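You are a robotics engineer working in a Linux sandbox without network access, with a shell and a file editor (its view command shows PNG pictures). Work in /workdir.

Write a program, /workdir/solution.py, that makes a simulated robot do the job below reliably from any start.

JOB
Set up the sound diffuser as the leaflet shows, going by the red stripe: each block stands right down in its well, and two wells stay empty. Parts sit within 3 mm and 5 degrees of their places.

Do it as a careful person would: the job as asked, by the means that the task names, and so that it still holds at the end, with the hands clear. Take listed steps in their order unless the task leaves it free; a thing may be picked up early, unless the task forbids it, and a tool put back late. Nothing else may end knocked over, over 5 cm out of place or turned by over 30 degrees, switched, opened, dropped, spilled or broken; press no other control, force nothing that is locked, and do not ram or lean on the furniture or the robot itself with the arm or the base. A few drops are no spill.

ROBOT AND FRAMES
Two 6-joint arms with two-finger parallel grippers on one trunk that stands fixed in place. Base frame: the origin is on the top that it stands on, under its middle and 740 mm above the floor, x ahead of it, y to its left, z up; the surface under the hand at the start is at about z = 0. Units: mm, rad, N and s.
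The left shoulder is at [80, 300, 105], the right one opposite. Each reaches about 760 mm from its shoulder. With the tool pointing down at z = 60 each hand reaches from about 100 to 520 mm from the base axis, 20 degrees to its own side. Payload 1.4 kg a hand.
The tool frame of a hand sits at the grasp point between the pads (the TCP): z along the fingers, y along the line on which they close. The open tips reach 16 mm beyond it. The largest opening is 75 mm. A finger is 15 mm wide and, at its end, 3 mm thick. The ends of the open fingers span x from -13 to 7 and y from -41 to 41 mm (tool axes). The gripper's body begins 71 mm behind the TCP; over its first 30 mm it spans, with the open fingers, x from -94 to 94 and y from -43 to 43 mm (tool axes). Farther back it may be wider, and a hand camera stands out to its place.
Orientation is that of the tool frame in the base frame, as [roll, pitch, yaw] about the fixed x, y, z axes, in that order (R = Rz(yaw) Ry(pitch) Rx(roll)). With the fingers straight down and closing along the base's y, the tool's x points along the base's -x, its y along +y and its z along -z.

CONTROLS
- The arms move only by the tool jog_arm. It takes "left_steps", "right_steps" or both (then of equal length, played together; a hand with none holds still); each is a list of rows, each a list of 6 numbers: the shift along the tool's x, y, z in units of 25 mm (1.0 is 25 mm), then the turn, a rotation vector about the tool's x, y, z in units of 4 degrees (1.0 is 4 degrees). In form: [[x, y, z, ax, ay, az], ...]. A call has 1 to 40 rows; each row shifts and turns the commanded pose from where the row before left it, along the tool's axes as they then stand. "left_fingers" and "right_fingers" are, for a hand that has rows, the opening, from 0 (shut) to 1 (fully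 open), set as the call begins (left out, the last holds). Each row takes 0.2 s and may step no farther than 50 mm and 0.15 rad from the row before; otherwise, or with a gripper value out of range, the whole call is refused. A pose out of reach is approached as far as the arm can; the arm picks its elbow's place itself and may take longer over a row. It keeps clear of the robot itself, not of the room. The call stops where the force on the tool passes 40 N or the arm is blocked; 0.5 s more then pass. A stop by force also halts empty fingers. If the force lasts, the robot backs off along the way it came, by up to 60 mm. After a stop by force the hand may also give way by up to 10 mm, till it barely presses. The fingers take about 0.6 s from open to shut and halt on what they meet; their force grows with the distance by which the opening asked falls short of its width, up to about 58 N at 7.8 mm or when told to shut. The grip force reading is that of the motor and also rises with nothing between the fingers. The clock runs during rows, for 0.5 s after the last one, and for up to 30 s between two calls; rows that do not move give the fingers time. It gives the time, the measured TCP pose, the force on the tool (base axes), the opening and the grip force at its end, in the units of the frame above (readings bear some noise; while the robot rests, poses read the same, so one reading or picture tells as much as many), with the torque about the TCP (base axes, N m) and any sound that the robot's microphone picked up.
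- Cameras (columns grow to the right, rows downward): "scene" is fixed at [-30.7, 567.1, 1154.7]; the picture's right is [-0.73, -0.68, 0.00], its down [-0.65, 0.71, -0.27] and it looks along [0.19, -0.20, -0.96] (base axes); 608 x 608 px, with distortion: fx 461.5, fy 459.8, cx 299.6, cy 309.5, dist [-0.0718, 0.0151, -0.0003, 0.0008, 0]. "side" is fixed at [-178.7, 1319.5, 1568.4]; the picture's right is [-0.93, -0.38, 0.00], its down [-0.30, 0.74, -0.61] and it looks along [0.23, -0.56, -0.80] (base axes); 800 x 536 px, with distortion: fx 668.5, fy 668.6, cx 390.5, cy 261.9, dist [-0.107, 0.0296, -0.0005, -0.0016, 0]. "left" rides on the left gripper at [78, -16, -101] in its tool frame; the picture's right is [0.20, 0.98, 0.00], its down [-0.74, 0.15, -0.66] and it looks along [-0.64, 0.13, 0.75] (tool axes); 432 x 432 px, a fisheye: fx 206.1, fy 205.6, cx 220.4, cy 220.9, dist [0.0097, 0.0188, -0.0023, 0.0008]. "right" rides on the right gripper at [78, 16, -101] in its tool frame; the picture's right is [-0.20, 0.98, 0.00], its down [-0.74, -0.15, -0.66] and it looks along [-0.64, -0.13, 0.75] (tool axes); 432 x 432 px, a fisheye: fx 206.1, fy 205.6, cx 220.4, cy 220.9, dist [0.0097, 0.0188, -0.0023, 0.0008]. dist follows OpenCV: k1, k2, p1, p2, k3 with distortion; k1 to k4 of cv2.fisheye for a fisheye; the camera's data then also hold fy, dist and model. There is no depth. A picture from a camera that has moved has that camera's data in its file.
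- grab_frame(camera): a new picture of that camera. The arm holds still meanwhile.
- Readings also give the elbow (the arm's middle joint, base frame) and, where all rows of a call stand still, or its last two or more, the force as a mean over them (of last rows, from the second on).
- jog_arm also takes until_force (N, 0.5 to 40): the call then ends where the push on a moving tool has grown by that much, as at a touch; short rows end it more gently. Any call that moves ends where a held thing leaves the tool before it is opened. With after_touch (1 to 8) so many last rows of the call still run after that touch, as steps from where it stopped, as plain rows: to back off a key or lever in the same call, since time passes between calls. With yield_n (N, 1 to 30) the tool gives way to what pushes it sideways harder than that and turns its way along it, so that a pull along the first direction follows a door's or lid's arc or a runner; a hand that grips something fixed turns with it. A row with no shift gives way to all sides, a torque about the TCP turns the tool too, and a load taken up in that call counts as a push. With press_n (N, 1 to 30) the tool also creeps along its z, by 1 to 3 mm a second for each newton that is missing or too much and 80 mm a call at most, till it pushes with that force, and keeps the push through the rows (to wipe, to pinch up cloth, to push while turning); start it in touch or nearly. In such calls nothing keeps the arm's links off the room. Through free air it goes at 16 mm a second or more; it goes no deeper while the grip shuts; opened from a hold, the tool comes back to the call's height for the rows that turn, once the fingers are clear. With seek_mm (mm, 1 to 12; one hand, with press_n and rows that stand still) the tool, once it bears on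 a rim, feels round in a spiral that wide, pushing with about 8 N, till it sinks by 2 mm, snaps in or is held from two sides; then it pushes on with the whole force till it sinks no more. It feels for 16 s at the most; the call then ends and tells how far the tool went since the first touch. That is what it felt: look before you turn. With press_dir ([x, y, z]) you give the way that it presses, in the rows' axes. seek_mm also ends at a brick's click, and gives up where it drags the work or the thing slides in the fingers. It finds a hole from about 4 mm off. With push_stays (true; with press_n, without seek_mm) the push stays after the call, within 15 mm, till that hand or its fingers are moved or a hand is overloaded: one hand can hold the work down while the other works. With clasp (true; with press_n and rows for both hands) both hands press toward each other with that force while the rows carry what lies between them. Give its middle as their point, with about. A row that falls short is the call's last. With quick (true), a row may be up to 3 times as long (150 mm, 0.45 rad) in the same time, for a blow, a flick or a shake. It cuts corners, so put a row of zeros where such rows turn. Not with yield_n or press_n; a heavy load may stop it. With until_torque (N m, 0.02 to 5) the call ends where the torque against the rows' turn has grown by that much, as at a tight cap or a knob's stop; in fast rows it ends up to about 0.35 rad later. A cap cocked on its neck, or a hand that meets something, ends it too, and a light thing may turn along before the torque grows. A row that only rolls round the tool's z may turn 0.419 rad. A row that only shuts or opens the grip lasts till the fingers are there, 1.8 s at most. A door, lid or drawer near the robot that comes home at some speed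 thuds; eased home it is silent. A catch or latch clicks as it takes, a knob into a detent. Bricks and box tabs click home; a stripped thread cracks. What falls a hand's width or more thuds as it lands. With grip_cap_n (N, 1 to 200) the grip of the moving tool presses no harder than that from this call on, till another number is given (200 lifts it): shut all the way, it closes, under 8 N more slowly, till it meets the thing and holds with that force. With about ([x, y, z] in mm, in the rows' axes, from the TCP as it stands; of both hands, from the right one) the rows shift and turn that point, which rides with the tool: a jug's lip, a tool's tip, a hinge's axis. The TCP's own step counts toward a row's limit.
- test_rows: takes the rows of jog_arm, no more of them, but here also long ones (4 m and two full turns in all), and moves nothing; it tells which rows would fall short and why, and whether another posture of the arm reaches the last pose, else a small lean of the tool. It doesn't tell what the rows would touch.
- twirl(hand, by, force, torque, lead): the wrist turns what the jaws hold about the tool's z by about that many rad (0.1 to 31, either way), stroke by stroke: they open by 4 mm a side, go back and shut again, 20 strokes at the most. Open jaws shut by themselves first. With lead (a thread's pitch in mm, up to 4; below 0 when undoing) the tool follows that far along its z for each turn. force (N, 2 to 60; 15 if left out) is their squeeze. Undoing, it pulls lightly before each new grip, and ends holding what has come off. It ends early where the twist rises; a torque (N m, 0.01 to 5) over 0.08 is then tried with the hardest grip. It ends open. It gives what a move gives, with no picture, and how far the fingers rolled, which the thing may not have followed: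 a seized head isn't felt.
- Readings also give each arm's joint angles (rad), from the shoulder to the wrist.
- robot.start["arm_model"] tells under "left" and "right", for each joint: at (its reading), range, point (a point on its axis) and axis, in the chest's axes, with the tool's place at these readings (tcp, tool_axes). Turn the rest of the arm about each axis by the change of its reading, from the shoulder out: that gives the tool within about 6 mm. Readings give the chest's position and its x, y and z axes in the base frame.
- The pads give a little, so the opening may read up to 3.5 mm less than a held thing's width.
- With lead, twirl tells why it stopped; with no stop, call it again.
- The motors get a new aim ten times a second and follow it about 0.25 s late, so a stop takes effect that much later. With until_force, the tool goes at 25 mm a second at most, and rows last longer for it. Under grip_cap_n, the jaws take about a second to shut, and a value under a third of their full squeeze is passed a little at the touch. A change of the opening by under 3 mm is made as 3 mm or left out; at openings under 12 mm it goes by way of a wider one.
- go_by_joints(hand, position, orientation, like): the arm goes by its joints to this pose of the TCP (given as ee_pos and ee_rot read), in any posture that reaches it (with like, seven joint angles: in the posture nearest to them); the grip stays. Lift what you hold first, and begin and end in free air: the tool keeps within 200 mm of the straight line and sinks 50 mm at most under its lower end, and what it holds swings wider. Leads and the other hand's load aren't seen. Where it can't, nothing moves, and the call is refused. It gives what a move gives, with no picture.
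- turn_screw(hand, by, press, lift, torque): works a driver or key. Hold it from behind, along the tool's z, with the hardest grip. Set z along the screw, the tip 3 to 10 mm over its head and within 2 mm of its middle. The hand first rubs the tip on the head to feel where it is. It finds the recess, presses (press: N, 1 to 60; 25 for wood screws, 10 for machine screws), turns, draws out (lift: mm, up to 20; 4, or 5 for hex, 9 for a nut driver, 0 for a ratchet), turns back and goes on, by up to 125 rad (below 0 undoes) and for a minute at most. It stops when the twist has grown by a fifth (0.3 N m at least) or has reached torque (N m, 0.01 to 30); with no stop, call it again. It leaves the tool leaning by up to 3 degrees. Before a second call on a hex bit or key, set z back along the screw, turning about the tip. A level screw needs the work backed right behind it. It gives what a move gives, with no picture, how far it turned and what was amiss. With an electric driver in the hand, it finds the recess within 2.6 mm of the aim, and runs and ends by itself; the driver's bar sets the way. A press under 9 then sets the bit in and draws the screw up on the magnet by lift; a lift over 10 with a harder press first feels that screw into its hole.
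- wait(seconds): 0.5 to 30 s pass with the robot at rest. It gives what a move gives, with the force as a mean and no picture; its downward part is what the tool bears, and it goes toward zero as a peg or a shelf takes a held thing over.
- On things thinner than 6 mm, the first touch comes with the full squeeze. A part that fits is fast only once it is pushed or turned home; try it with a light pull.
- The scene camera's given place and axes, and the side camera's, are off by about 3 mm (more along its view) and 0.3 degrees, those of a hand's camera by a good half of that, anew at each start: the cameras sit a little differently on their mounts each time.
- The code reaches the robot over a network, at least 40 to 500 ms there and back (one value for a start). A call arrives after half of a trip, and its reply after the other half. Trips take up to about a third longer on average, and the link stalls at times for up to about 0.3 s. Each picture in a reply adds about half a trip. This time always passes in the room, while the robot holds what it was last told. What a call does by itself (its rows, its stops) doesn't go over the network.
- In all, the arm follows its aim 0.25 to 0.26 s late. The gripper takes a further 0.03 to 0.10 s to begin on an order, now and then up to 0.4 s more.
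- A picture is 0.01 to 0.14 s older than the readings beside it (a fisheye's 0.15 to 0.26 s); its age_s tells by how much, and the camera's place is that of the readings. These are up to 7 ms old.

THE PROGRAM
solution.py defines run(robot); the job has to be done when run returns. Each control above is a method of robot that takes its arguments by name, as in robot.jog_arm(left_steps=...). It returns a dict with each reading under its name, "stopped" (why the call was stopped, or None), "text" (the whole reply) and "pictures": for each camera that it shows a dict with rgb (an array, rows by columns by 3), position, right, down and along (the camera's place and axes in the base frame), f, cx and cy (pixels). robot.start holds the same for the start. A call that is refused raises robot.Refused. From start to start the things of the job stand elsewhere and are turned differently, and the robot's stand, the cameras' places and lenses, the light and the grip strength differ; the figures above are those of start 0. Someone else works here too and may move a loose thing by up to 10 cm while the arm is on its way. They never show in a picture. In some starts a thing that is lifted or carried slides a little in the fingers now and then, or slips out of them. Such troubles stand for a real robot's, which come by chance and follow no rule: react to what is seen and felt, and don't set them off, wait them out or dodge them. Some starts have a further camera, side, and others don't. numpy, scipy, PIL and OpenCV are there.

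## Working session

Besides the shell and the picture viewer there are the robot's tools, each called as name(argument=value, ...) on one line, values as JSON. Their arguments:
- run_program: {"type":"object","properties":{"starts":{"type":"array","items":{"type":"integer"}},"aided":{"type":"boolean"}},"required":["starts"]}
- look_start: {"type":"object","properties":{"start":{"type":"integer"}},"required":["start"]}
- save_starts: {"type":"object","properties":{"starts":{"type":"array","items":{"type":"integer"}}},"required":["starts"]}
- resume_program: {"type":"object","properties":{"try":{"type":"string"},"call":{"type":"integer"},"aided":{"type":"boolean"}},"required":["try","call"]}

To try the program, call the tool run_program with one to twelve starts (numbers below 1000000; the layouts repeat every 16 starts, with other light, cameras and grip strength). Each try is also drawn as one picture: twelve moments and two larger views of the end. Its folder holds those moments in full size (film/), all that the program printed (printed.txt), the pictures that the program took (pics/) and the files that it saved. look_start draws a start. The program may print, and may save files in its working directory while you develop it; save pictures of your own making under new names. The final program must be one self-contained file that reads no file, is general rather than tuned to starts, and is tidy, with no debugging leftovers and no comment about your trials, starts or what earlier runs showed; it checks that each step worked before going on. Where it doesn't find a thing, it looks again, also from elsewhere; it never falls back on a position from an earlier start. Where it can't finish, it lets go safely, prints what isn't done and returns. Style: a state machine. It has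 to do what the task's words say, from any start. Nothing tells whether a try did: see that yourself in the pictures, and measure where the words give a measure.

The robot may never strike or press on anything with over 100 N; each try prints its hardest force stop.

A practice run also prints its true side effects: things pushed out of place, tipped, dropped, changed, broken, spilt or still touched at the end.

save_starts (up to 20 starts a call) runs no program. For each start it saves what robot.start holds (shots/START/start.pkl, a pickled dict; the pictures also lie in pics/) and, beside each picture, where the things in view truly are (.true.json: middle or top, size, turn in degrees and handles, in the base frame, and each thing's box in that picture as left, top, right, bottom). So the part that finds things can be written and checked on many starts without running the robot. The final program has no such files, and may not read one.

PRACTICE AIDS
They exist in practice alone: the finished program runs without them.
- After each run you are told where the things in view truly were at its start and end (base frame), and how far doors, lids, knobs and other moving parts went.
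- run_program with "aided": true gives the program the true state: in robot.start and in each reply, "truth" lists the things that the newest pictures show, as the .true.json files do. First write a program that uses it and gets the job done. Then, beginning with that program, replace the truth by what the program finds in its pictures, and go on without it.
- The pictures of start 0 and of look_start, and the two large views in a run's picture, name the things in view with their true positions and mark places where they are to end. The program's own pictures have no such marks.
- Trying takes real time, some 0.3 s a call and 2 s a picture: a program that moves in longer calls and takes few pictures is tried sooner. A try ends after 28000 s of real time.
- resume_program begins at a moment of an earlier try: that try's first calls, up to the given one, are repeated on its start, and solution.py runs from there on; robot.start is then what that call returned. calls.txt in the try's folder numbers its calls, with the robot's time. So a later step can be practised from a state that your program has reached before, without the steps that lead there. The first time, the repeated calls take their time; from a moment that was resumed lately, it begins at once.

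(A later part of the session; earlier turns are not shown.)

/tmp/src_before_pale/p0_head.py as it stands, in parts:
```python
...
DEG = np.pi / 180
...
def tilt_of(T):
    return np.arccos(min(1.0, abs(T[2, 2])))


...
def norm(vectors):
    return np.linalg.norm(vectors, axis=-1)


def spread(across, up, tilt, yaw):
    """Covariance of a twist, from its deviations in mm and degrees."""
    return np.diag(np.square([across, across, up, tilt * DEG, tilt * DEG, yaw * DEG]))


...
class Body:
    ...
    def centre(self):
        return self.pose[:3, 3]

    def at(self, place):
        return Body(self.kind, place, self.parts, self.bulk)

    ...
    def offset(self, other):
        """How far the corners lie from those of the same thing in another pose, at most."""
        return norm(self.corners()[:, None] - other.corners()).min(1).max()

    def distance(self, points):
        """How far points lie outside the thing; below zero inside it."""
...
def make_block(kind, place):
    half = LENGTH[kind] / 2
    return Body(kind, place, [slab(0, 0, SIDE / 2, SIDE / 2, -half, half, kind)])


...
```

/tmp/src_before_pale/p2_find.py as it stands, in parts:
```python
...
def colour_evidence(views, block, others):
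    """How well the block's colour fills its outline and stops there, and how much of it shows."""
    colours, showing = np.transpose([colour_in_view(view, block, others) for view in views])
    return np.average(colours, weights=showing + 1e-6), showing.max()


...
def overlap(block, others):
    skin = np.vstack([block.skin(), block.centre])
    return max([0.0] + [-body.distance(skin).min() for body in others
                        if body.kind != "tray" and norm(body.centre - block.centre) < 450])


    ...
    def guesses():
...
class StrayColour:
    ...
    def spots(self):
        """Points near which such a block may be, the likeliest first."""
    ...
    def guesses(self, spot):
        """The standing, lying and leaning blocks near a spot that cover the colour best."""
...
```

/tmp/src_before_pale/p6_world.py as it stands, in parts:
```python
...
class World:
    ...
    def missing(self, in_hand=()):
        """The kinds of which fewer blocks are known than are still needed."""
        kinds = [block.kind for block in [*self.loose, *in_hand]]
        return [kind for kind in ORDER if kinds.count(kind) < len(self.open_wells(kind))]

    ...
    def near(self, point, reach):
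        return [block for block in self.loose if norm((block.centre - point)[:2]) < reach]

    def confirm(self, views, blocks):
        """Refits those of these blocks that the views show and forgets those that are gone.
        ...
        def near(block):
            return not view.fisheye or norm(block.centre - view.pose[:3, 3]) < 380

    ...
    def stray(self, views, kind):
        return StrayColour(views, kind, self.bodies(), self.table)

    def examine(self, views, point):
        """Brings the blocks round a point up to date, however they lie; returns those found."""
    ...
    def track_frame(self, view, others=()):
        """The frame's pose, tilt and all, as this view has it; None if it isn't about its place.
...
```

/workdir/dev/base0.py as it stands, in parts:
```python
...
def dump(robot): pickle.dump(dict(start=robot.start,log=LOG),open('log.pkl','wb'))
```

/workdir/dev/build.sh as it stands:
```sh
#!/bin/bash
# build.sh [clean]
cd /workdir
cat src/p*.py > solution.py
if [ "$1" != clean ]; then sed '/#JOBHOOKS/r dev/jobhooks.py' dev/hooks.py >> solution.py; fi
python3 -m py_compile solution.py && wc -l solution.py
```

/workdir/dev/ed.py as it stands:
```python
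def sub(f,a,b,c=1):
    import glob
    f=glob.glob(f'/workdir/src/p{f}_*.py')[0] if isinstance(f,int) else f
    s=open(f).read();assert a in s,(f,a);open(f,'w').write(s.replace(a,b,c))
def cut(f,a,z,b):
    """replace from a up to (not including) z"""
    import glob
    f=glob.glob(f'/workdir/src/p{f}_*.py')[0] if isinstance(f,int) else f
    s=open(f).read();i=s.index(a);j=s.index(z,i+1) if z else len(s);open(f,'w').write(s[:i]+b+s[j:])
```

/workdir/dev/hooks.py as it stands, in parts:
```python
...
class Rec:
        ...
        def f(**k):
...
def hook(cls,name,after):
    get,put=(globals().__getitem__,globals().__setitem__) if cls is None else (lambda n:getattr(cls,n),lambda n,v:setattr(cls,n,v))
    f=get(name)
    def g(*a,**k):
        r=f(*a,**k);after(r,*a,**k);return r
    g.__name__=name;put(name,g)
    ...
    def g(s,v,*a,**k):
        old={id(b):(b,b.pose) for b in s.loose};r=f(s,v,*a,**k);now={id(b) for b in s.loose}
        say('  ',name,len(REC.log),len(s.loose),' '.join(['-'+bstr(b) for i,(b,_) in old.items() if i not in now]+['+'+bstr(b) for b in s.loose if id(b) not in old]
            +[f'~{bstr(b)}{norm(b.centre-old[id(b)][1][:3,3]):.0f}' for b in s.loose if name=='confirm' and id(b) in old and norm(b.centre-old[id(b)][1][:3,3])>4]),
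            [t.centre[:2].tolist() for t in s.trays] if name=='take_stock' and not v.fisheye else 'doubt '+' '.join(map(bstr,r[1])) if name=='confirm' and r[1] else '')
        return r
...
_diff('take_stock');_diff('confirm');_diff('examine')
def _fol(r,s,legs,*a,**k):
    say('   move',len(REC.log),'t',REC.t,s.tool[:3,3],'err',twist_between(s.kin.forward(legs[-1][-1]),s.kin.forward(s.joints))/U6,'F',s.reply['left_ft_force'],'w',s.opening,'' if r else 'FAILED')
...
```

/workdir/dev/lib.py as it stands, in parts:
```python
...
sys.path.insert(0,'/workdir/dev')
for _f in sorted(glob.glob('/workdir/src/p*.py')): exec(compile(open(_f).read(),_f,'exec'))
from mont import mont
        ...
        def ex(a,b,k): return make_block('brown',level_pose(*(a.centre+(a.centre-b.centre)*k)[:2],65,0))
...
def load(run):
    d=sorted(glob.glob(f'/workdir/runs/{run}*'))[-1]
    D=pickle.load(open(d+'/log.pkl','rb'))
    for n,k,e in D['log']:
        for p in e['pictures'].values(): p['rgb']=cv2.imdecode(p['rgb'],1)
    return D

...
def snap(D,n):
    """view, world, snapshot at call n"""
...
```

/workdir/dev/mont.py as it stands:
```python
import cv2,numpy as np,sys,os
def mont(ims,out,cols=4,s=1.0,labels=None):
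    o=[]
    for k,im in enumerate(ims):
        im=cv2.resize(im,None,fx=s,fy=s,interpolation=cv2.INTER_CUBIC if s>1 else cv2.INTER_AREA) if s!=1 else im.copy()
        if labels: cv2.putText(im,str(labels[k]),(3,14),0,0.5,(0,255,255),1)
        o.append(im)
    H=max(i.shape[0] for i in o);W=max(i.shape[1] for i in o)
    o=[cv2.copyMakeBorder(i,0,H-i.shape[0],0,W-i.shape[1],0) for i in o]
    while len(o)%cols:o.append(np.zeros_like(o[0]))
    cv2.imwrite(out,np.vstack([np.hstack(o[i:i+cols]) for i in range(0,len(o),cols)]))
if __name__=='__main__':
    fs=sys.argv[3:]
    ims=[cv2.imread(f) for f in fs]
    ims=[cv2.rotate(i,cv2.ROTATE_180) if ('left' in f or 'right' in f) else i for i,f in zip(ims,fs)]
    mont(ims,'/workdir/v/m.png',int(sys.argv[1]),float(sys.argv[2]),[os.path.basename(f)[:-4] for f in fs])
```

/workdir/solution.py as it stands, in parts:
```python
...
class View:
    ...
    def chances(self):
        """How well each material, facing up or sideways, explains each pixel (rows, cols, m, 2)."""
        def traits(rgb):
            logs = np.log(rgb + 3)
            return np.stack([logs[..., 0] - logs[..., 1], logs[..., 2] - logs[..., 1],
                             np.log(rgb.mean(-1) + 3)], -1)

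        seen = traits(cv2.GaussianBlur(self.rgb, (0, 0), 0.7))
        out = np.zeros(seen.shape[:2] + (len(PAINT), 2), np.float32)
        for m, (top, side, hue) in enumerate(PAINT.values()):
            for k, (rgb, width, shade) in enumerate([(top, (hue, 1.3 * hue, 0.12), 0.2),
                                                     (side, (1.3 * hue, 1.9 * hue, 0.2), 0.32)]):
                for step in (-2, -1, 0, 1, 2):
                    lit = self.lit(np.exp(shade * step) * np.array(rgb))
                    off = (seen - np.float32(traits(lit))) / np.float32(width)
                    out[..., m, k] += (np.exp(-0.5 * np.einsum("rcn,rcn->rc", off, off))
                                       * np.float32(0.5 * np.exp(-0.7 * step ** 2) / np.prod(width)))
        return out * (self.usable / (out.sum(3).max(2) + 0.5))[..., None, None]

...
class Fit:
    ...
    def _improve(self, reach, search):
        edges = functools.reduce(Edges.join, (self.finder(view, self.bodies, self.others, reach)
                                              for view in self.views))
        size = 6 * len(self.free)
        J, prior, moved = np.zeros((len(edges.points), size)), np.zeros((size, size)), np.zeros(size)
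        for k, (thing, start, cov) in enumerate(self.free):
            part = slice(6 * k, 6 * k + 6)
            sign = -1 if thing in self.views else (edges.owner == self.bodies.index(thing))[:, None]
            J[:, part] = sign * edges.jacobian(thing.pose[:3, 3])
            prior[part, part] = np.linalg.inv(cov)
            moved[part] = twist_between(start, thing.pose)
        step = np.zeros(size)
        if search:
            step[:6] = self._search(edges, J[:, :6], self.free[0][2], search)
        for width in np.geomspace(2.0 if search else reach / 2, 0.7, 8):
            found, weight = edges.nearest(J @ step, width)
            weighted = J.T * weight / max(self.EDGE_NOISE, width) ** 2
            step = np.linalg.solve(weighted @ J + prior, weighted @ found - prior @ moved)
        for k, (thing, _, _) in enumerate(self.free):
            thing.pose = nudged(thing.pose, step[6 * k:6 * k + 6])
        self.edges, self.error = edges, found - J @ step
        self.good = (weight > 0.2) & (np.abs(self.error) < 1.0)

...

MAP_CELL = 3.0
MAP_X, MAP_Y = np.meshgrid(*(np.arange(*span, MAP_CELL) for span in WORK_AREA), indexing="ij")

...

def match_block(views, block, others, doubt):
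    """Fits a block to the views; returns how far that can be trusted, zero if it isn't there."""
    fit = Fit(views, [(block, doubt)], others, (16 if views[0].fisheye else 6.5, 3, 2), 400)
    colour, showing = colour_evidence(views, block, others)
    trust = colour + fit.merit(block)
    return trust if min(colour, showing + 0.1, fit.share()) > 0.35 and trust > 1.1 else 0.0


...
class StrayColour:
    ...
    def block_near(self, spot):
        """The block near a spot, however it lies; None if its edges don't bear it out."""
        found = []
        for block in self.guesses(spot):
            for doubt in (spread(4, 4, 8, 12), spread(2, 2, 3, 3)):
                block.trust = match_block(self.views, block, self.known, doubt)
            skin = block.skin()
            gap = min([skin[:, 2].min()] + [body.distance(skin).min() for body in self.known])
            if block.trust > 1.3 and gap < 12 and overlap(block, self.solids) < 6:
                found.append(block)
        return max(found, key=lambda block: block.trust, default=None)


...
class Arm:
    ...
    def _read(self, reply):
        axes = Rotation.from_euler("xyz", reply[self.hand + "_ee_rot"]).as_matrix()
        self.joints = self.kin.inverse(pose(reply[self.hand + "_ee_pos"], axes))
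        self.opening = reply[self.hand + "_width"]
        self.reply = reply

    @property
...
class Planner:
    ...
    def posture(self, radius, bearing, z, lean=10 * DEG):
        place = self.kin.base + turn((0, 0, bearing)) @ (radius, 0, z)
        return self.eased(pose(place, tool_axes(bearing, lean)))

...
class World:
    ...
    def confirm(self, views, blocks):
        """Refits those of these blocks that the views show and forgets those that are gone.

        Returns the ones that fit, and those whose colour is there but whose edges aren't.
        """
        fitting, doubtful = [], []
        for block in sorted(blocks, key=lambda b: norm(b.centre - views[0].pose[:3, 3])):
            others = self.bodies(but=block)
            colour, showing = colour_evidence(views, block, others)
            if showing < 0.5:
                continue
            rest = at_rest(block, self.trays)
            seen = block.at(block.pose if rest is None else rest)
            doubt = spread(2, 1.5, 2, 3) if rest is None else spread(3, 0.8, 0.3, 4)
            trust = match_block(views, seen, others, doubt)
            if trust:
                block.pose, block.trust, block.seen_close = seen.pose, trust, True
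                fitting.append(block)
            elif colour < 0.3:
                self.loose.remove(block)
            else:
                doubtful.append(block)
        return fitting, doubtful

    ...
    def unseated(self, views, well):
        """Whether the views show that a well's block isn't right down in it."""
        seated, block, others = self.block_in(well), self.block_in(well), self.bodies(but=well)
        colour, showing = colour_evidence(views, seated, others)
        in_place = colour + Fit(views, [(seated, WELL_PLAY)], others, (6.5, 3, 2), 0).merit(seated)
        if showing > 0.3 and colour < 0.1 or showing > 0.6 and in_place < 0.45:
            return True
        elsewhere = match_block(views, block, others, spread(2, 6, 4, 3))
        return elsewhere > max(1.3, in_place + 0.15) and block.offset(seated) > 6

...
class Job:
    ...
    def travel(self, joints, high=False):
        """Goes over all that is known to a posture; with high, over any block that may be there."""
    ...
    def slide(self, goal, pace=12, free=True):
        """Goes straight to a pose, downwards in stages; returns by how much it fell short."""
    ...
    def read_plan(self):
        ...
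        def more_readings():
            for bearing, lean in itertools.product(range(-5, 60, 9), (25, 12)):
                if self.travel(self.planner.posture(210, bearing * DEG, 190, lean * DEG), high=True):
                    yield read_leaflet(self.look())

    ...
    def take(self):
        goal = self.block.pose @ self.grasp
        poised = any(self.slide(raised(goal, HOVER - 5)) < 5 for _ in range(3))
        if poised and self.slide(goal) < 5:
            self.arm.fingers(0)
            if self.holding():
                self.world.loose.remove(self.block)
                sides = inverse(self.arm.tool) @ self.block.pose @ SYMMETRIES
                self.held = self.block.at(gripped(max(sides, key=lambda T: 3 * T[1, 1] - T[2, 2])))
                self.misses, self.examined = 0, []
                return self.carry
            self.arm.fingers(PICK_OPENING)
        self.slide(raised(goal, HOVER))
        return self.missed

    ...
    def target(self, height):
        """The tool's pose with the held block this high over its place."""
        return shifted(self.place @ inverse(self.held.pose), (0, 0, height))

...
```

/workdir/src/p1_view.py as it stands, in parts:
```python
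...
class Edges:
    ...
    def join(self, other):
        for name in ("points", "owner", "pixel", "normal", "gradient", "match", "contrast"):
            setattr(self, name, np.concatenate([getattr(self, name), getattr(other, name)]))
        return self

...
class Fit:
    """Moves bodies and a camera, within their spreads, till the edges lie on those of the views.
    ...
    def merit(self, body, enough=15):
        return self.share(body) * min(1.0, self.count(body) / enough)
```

View /workdir/v/a.png

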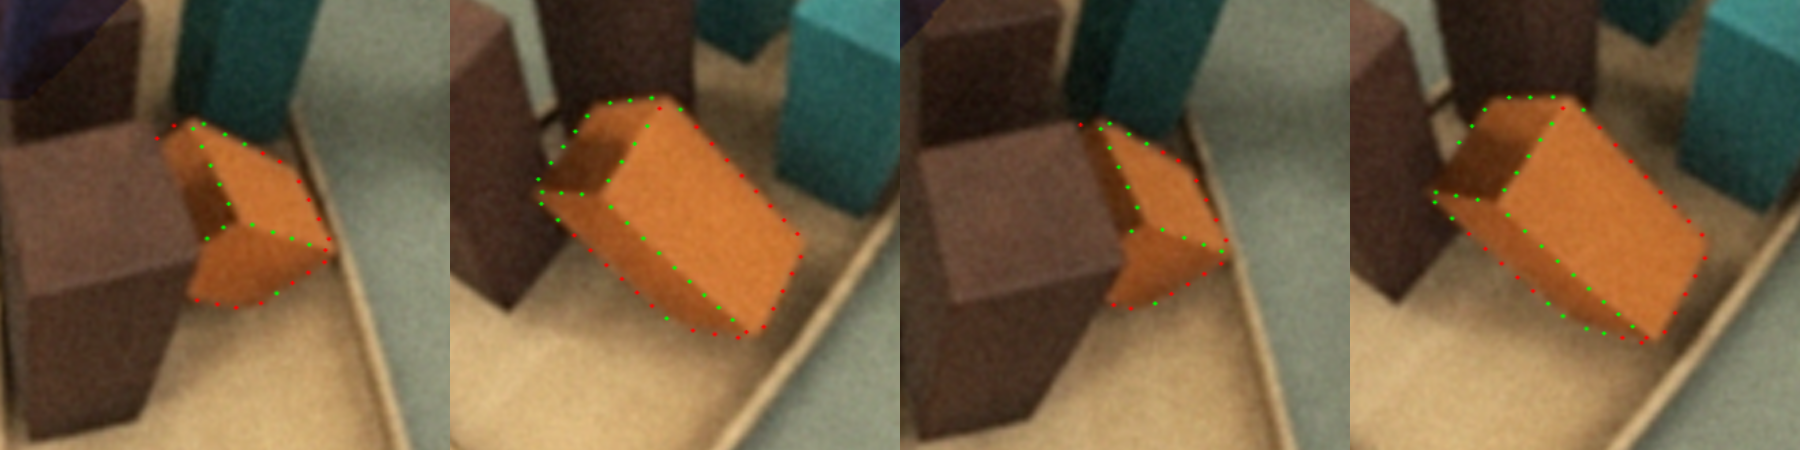

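```bash
cd /workdir && cat > dev/t54.py <<'EOF'
exec(open('/workdir/dev/lib.py').read())
import re
rows=[]
runs=sorted(glob.glob('/workdir/runs/019_*')+glob.glob('/workdir/runs/02[0-4]_*'))[int(sys.argv[1])::2]
for d in runs:
    run=d.split('/')[-1];ex=[(int(m[1]),m[2]) for m in re.finditer(r'examine (\d+) \d+ (.*)',open(d+'/log.txt').read())]
    if not ex: continue
    D=load(run);prev=0
    for n,res in ex[:7]:
        ns=[s['n'] for s in D['snaps'] if max(prev,n-7)<s['n']<=n and 'search' in s['by'] and not s['whole'] and 'overview' not in s['by'] and 'suspects' not in s['by']][-3:];prev=n
        if not ns: continue
        _,w,s=snap(D,ns[-1]);vs=[snap(D,k)[0] for k in ns];p=np.mean([snap(D,k)[2]['tool'][:3,3] for k in ns],0)
        if w.frame.distance(p*(1,1,0))<30:
            vs=[v for v in vs if w.track_frame(v) is not None]
            if not vs: continue
        _,dt=w.confirm(vs,w.near(p,200));w.loose=[b for b in w.loose if b not in dt]
        for kind in w.missing():
            st=w.stray(vs,kind);G=[]
            for sp in [s for s in st.spots() if norm((s-p)[:2])<220][:3]:
                for b in st.guesses(sp):
                    for doubt in (spread(4,4,8,12),spread(2,2,3,3)): f=Fit(vs,[(b,doubt)],st.known,(16,3,2),400)
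                    c,sh=colour_evidence(vs,b,st.known);e=f.merit(b);b2=b.at(b.pose)
                    try: o=Fit(vs,[(b2,spread(.5,.5,.5,.5))],st.known,(2,),0,finder=Outline).merit(b2)
                    except Exception as x: o=-1
                    skin=b.skin();gap=min([skin[:,2].min()]+[q.distance(skin).min() for q in st.known])
                    G.append(dict(c=c,sh=sh,e=e,o=o,ok=gap<12 and overlap(b,st.solids)<6,pose=b.pose,kind=kind))
            rows.append((run,n,res,kind,G))
    pickle.dump(rows,open(f'/tmp/ex{sys.argv[1]}.pkl','wb'))
EOF
time (python3 dev/t54.py 0 & python3 dev/t54.py 1; wait)
cat > dev/t55.py <<'EOF'
exec(open('/workdir/dev/lib.py').read())
R=sorted(pickle.load(open('/tmp/ex0.pkl','rb'))+pickle.load(open('/tmp/ex1.pkl','rb')),key=lambda r:r[:2])
for run,n,res,kind,G in R:
    G=sorted([g for g in G if g['ok'] and g['c']>.35 and g['sh']>.25],key=lambda g:-g['c']-g['e'])
    if not G: continue
    B=[make_block(kind,g['pose']) for g in G];f=lambda g:f"c{g['c']:.2f} e{g['e']:.2f} o{g['o']:.2f}"
    W=[(g,b.offset(B[0])) for g,b in zip(G,B) if b.offset(B[0])>7];W=max(W,key=lambda x:x[0]['c']+max(x[0]['e'],x[0]['o']),default=None)
    print(run[:3],run[9:],n,kind[0],'+' if '+'+kind[0] in res else 'NONE',f(G[0]),np.rint(B[0].centre),round(tilt_of(B[0].pose)/DEG),'| other',W and f(W[0])+f' off {W[1]:.0f}')
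EOF
python3 dev/t55.py
```

```text
020 19 119 w + c0.84 e0.81 o0.81 [ 183. -119.   26.] 1 | other c0.76 e0.51 o0.43 off 19
020 19 199 o + c0.91 e0.74 o0.91 [172. 700.  38.] 0 | other c0.54 e0.19 o0.20 off 39
020 19 239 o + c0.91 e0.71 o0.93 [171. 644.  38.] 0 | other c0.58 e0.28 o0.29 off 43
020 19 317 t + c0.83 e0.74 o0.88 [ 253. -163.   51.] 0 | other None
020 19 405 t NONE c0.78 e0.33 o0.86 [120. 250.  15.] 90 | other c0.73 e0.19 o0.28 off 17
020 19 411 t + c0.91 e0.62 o0.76 [119. 249.  16.] 89 | other c0.47 e0.18 o0.23 off 70
020 20 66 w + c0.80 e0.89 o0.82 [182. 496.  27.] 1 | other c0.76 e0.69 o0.52 off 11
020 20 173 o + c0.91 e0.82 o0.83 [184. 697.  40.] 0 | other c0.55 e0.24 o0.19 off 46
020 20 264 t + c0.86 e0.81 o0.93 [ 251. -148.   52.] 0 | other None
020 20 364 b + c0.89 e0.94 o0.87 [253. 528.  64.] 0 | other None
020 21 77 o + c0.81 e0.77 o0.80 [187. 434.  40.] 1 | other c0.57 e0.23 o0.15 off 50
020 21 150 w + c0.85 e0.94 o0.80 [221. 163.  61.] 1 | other c0.78 e0.61 o0.50 off 10
020 21 267 o + c0.85 e0.80 o0.82 [204.  67.  40.] 0 | other c0.54 e0.35 o0.35 off 39
020 21 292 o + c0.87 e0.90 o0.80 [207.  67.  39.] 1 | other c0.57 e0.19 o0.08 off 45
020 22 97 w + c0.90 e0.82 o0.78 [ 180. -114.   28.] 1 | other c0.78 e0.70 o0.46 off 13
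020 22 172 o + c0.91 e0.76 o0.80 [182. 430.  40.] 1 | other c0.58 e0.29 o0.14 off 36
020 22 303 t + c0.85 e0.92 o0.84 [254. 461.  53.] 0 | other c0.38 e0.24 o0.18 off 66
020 22 359 b + c0.89 e0.97 o0.89 [263. 447.  30.] 90 | other None
021 24 76 w + c0.80 e0.84 o0.88 [206. 522.  26.] 2 | other c0.73 e0.53 o0.54 off 13
021 27 75 o + c0.85 e0.81 o0.84 [181. 435.  39.] 0 | other c0.45 e0.33 o0.23 off 45
021 27 213 o + c0.93 e0.66 o0.83 [203. 629.  40.] 50 | other c0.62 e0.44 o0.38 off 45
022 23 239 t NONE c0.89 e0.83 o0.82 [323. 337.  72.] 2 | other c0.57 e0.34 o0.22 off 53
022 28 184 o + c0.94 e0.67 o0.95 [168. 636.  39.] 1 | other c0.61 e0.30 o0.29 off 33
022 28 423 b + c0.83 e0.70 o0.88 [204. 216.  89.] 10 | other c0.47 e0.20 o0.18 off 92
022 29 153 o + c0.92 e0.84 o0.88 [182. 704.  41.] 0 | other c0.53 e0.32 o0.09 off 42
022 29 412 b + c0.90 e0.90 o0.88 [253. 605.  65.] 0 | other None
022 29 455 b + c0.83 e0.90 o0.90 [292. 247.  94.] 27 | other None
023 102 217 o + c0.93 e0.65 o0.86 [178.  26.  40.] 1 | other c0.71 e0.32 o0.15 off 42
023 103 82 w + c0.89 e0.88 o0.79 [201.  65.  27.] 1 | other c0.79 e0.62 o0.57 off 10
023 103 239 o + c0.94 e0.86 o0.85 [183. 439.  38.] 0 | other c0.61 e0.28 o0.25 off 44
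023 103 363 b + c0.94 e0.94 o0.92 [251. 537.  64.] 0 | other c0.47 e0.27 o0.20 off 98
023 105 320 b + c0.85 e0.93 o0.89 [259. 549.  65.] 0 | other c0.43 e0.31 o0.18 off 90
023 106 181 o + c0.83 e0.77 o0.66 [203. 534.  24.] 89 | other c0.49 e0.24 o0.17 off 41
023 109 58 o + c0.75 e0.72 o0.79 [182. 435.  40.] 1 | other c0.49 e0.14 o0.11 off 42
023 110 148 o + c0.91 e0.66 o0.82 [164. 432.  40.] 0 | other c0.66 e0.29 o0.26 off 40
023 111 64 o + c0.82 e0.71 o0.74 [169. 436.  40.] 1 | other c0.56 e0.20 o0.13 off 44
023 111 213 o + c0.86 e0.66 o0.75 [295. 221.  56.] 61 | other c0.77 e0.48 o0.44 off 31
023 111 349 t + c0.83 e0.67 o0.86 [ 251. -158.   51.] 0 | other None
024 115 220 o + c0.91 e0.71 o0.83 [185.  25.  40.] 1 | other c0.56 e0.44 o0.31 off 41
024 117 232 t + c0.87 e0.73 o0.62 [325. 337.  73.] 3 | other c0.81 e0.29 o0.21 off 18
024 118 267 t + c0.86 e0.96 o0.90 [252. 463.  53.] 0 | other c0.53 e0.23 o0.16 off 63
024 119 181 o + c0.93 e0.79 o0.82 [193. 587.  39.] 0 | other c0.66 e0.36 o0.20 off 39
024 120 303 b + c0.91 e0.90 o0.85 [251. 528.  64.] 0 | other c0.40 e0.24 o0.14 off 86
024 121 332 b + c0.91 e0.84 o0.88 [248. -10.  64.] 0 | other c0.48 e0.39 o0.36 off 35
024 122 206 o NONE c0.77 e0.52 o0.77 [204.  19.  41.] 42 | other c0.46 e0.26 o0.28 off 42
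024 122 256 o + c0.77 e0.56 o0.70 [204.  20.  42.] 43 | other c0.46 e0.19 o0.11 off 41
024 122 287 o + c0.94 e0.71 o0.92 [229.  25.  21.] 90 | other c0.59 e0.35 o0.27 off 33
024 122 358 t + c0.90 e0.92 o0.85 [255. -89.  51.] 1 | other c0.39 e0.43 o0.31 off 73
real	3m27.428s
user	6m5.320s
sys	0m1.564s
```

```bash
cd /workdir && cp -r src /tmp/src_run024 && python3 - <<'EOF'
exec(open('/workdir/dev/ed.py').read())
sub(2,'''MAP_CELL = 3.0
''','''SURE = 1.3  # of a block's trust, to which its colour and its edges each add up to 1
MAP_CELL = 3.0
''')
sub(2,'''def match_block(views, block, others, doubt):''','''def match_block(views, block, others, doubt, finder=Edges):''')
sub(2,'''    fit = Fit(views, [(block, doubt)], others, (16 if views[0].fisheye else 6.5, 3, 2), 400)
''','''    reaches = (16 if views[0].fisheye else 6.5, 3, 2)
    fit = Fit(views, [(block, doubt)], others, reaches, search=400, finder=finder)
''')
sub(2,'''            skin = block.skin()
            gap = min(''','''            in_shade = match_block(self.views, block.at(block.pose), self.known,
                                   spread(0.5, 0.5, 0.5, 0.5), Outline)
            block.trust, skin = max(block.trust, in_shade), block.skin()
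            gap = min(''')
sub(2,'block.trust > 1.3 and gap','block.trust > SURE and gap')
sub(6,'max(1.3, in_place + 0.15)','max(SURE, in_place + 0.15)')
sub(6,'''            if trust:
''','''            if trust > SURE or trust and seen.offset(block) < 12:
''')
sub(7,'poised and self.slide(goal) < 5','poised and self.slide(goal) < 8')
sub(1,'''                    out[..., m, k] += (np.exp(-0.5 * np.einsum("rcn,rcn->rc", off, off))
                                       * np.float32(0.5 * np.exp(-0.7 * step ** 2) / np.prod(width)))
''','''                    weight = np.float32(0.5 * np.exp(-0.7 * step ** 2) / np.prod(width))
                    out[..., m, k] += weight * np.exp(-0.5 * np.einsum("rcn,rcn->rc", off, off))
''')
sub(1,'''        J, prior, moved = np.zeros((len(edges.points), size)), np.zeros((size, size)), np.zeros(size)
''','''        J = np.zeros((len(edges.points), size))
        prior, moved = np.zeros((size, size)), np.zeros(size)
''')
sub(7,'''                if self.travel(self.planner.posture(210, bearing * DEG, 190, lean * DEG), high=True):
''','''                posture = self.planner.posture(210, bearing * DEG, 190, lean * DEG)
                if self.travel(posture, high=True):
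''')
EOF
dev/build.sh clean; awk 'length>100{print FILENAME": "FNR": "length}' solution.py
python3 - <<'EOF'
import ast,re,collections
src=open('/workdir/solution.py').read();t=ast.parse(src)
words=collections.Counter(re.findall(r'\w+',src))
for n in ast.walk(t):
    if isinstance(n,(ast.FunctionDef,ast.ClassDef)) and words[n.name]<2: print('unused def',n.name)
    if isinstance(n,ast.Name) and isinstance(n.ctx,ast.Store) and words[n.id]<2: print('unused name',n.id)
    if isinstance(n,ast.FunctionDef):
        loads={x.id for x in ast.walk(n) if isinstance(x,ast.Name) and isinstance(x.ctx,ast.Load)}|{x.target.id for x in ast.walk(n) if isinstance(x,ast.AugAssign) and isinstance(x.target,ast.Name)}
        for a in n.args.args:
            if a.arg not in loads and a.arg!='self': print('unused arg',n.name,a.arg)
        for x in ast.walk(n):
            if isinstance(x,ast.Name) and isinstance(x.ctx,ast.Store) and x.id not in loads and x.id!='_': print('unused local',n.name,x.id)
st={x.attr for x in ast.walk(t) if isinstance(x,ast.Attribute) and isinstance(x.ctx,ast.Store)}
ld={x.attr for x in ast.walk(t) if isinstance(x,ast.Attribute) and isinstance(x.ctx,ast.Load)}
print('attrs never read',st-ld)
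EOF
grep -n -i "open(\|pickle\|truth\|debug\|trial\|print(" solution.py; python3 -m pyflakes solution.py 2>&1 | head; python3 -m pycodestyle --max-line-length=100 solution.py 2>&1 | head; grep -n -B3 -A2 '^# -----' solution.py | grep -c '^[0-9]*-$'; cat -s solution.py | wc -l; awk 'NF==0{b++;next}{if(b>2)print NR": "b" blanks"; b=0}' solution.py
```

```text
2179 solution.py
unused arg _correlate scene
unused arg _correlate learn
attrs never read {'reply'}
1155:    """What lies between the arm's readings and the truth.
1720:                print("Stopped:", trouble)
2170:            print("Not done: no block has been set.")
2172:            print(f"Not done: the {world.plan[row, col]} block in row {row + 1} from the stripe,",
2175:            print(f"Done: all {len(world.seated)} blocks stand in their wells.")
python3.13: No module named pyflakes
python3.13: No module named pycodestyle
25
2106
1154: 3 blanks
```

```bash
cd /workdir && cat > dev/t56.py <<'EOF'
exec(open('/workdir/dev/lib.py').read())
import re
# replay of all logged examinations with the current code
runs=sorted(glob.glob('/workdir/runs/02[0-4]_*'))[int(sys.argv[1])::2]
for d in runs:
    run=d.split('/')[-1];ex=[(int(m[1]),m[2]) for m in re.finditer(r'examine (\d+) \d+ (.*)',open(d+'/log.txt').read())]
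    if not ex: continue
    D=load(run);prev=0
    for n,res in ex[:9]:
        ns=[s['n'] for s in D['snaps'] if max(prev,n-7)<s['n']<=n and 'search' in s['by'] and not s['whole'] and 'overview' not in s['by'] and 'suspects' not in s['by']][-3:];prev=n
        if not ns: continue
        _,w,s=snap(D,ns[-1]);vs=[snap(D,k)[0] for k in ns];p=np.mean([snap(D,k)[2]['tool'][:3,3] for k in ns],0)
        if w.frame.distance(p*(1,1,0))<30:
            vs=[v for v in vs if w.track_frame(v) is not None]
            if not vs: continue
        old=list(w.loose);w.examine(vs,p)
        f=lambda b:f"{b.kind[0]}({b.centre[0]:.0f},{b.centre[1]:.0f},{b.centre[2]:.0f}|{b.trust:.2f})"
        new=' '.join(['-'+f(b) for b in old if b not in w.loose]+['+'+f(b) for b in w.loose if b not in old])
        if new or res.strip(): print(run[:3],run[9:],n,res.strip(),'=>',new,flush=True)
EOF
(python3 dev/t56.py 0 > /tmp/a0.txt 2>&1 & python3 dev/t56.py 1 > /tmp/a1.txt 2>&1; wait); sort /tmp/a0.txt /tmp/a1.txt
```

```text
020 19 119 +w(183,-119,26|7,1|1.6) => +w(183,-119,26|1.65)
020 19 199 +o(172,700,38|1,0|1.7) => +o(172,700,38|1.83)
020 19 239 +o(171,644,38|2,0|1.6) => +o(172,644,38|1.85)
020 19 317 +t(253,-163,51|-7,0|1.6) => +t(253,-163,51|1.73)
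020 19 405  => +t(120,250,15|1.64)
020 19 411 +t(119,249,16|24,89|1.5) => +t(119,249,16|1.78)
020 20 173 +o(184,697,40|-6,0|1.7) => +o(184,697,40|1.74)
020 20 264 +t(251,-148,52|-10,0|1.7) => +t(251,-148,52|1.79)
020 20 364 +b(253,528,64|-4,0|1.8) => +b(253,528,64|1.83)
020 20 66 +w(182,496,27|-5,1|1.7) => +w(182,496,27|1.69)
020 21 150 +w(221,163,61|-4,1|1.8) => +w(221,163,61|1.78)
020 21 267 +o(204,67,40|-11,0|1.4) => +o(204,67,40|1.67)
020 21 292 +o(207,67,39|-6,1|1.7) => +o(207,67,39|1.77)
020 21 343 +t(184,-46,53|6,1|1.8) => +t(184,-46,53|1.79)
020 21 509 +b(258,667,65|3,0|1.8) => +b(258,667,65|1.78)
020 21 77 +o(187,434,40|-3,1|1.4) => +o(187,434,40|1.61)
020 22 172 +o(182,430,40|-2,1|1.7) => +o(182,430,40|1.71)
020 22 303 +t(254,461,53|1,0|1.8) => +t(254,461,53|1.77)
020 22 359 +b(263,447,30|-26,90|1.9) => +b(263,447,30|1.86)
020 22 97 +w(180,-114,28|1,1|1.7) => +w(180,-114,28|1.72)
021 24 76 +w(206,522,26|-2,2|1.6) => +w(206,522,26|1.63)
021 27 213 +o(203,629,40|-8,50|1.6) => +o(203,629,40|1.75)
021 27 75 +o(181,435,39|-3,0|1.6) => +o(181,435,39|1.70)
022 28 184 +o(166,636,39|1,2|1.6) => +o(168,636,39|1.89)
022 28 423 +b(204,215,89|3,10|1.5) => +b(204,215,89|1.71)
022 29 153 +o(182,704,41|1,1|1.8) => +o(182,704,41|1.81)
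022 29 412 +b(253,605,65|-2,0|1.8) => +b(253,605,65|1.80)
022 29 455 +b(292,247,94|4,27|1.7) => +b(292,247,94|1.73)
023 102 217 +o(178,26,40|-2,1|1.6) => +o(178,26,40|1.79)
023 103 239 +o(183,439,38|6,0|1.8) => +o(183,439,38|1.80)
023 103 363 +b(251,537,64|-4,0|1.9) => +b(251,537,64|1.88)
023 103 82 +w(201,65,27|1,1|1.8) => +w(201,65,27|1.77)
023 105 320 +b(259,549,65|-3,0|1.8) => +b(259,549,65|1.78)
023 106 181 +o(203,534,24|-28,89|1.6) => +o(203,534,24|1.60)
023 109 58 +o(182,435,40|-3,1|1.4) => +o(182,435,40|1.54)
023 110 148 +o(164,432,40|-6,0|1.6) => +o(164,432,40|1.71)
023 111 213 +o(295,221,56|3,61|1.5) => +o(295,221,56|1.64)
023 111 349 +t(251,-157,51|-3,0|1.5) => +t(251,-158,51|1.69)
023 111 64 +o(169,436,40|-3,1|1.3) => +o(169,436,40|1.58)
024 115 220 +o(185,25,40|-4,1|1.6) => +o(185,25,40|1.74)
024 117 232 +t(325,337,73|2,3|1.6) => +t(325,337,73|1.59)
024 118 267 +t(252,463,53|-2,0|1.8) => +t(252,463,53|1.82)
024 119 181 +o(193,587,39|7,0|1.7) => +o(193,587,39|1.72)
024 120 303 +b(251,528,64|-3,0|1.8) => +b(251,528,64|1.82)
024 121 332 +b(248,-10,64|4,0|1.8) => +b(248,-10,64|1.78)
024 122 206  => +o(204,19,41|1.54)
024 122 256 +o(204,20,42|9,43|1.3) => +o(204,20,42|1.48)
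024 122 287 +o(229,25,21|-34,90|1.6) => +o(229,25,21|1.85)
024 122 358 +t(255,-89,51|3,1|1.8) => +t(255,-89,51|1.82)
```

```bash
cd /workdir && python3 - <<'EOF'
exec(open('/workdir/dev/ed.py').read())
sub(4,'''        self.reply = reply
''','')
sub('/workdir/dev/hooks.py','''def _fol(''','''hook(Arm,'_read',lambda r,s,reply:setattr(s,'reply',reply))
def _fol(''')
import glob
fs=sorted(glob.glob('/workdir/src/p*.py'))
for i,f in enumerate(fs):
    t=open(f).read().strip('\n')+'\n'
    open(f,'w').write(('\n\n' if i else '')+t)
EOF
dev/build.sh clean; awk 'length>100{print FNR": "length}' solution.py; awk 'NF==0{b++;next}{if(b>2)print NR": "b" blanks"; b=0}' solution.py; grep -n "\.reply" solution.py; tail -5 solution.py; md5sum solution.py
```

```text
2179 solution.py
            print(f"Done: all {len(world.seated)} blocks stand in their wells.")


def run(robot):
    Job(robot).run()
d1127e9324701581709968ec5f0a8a14  solution.py
```

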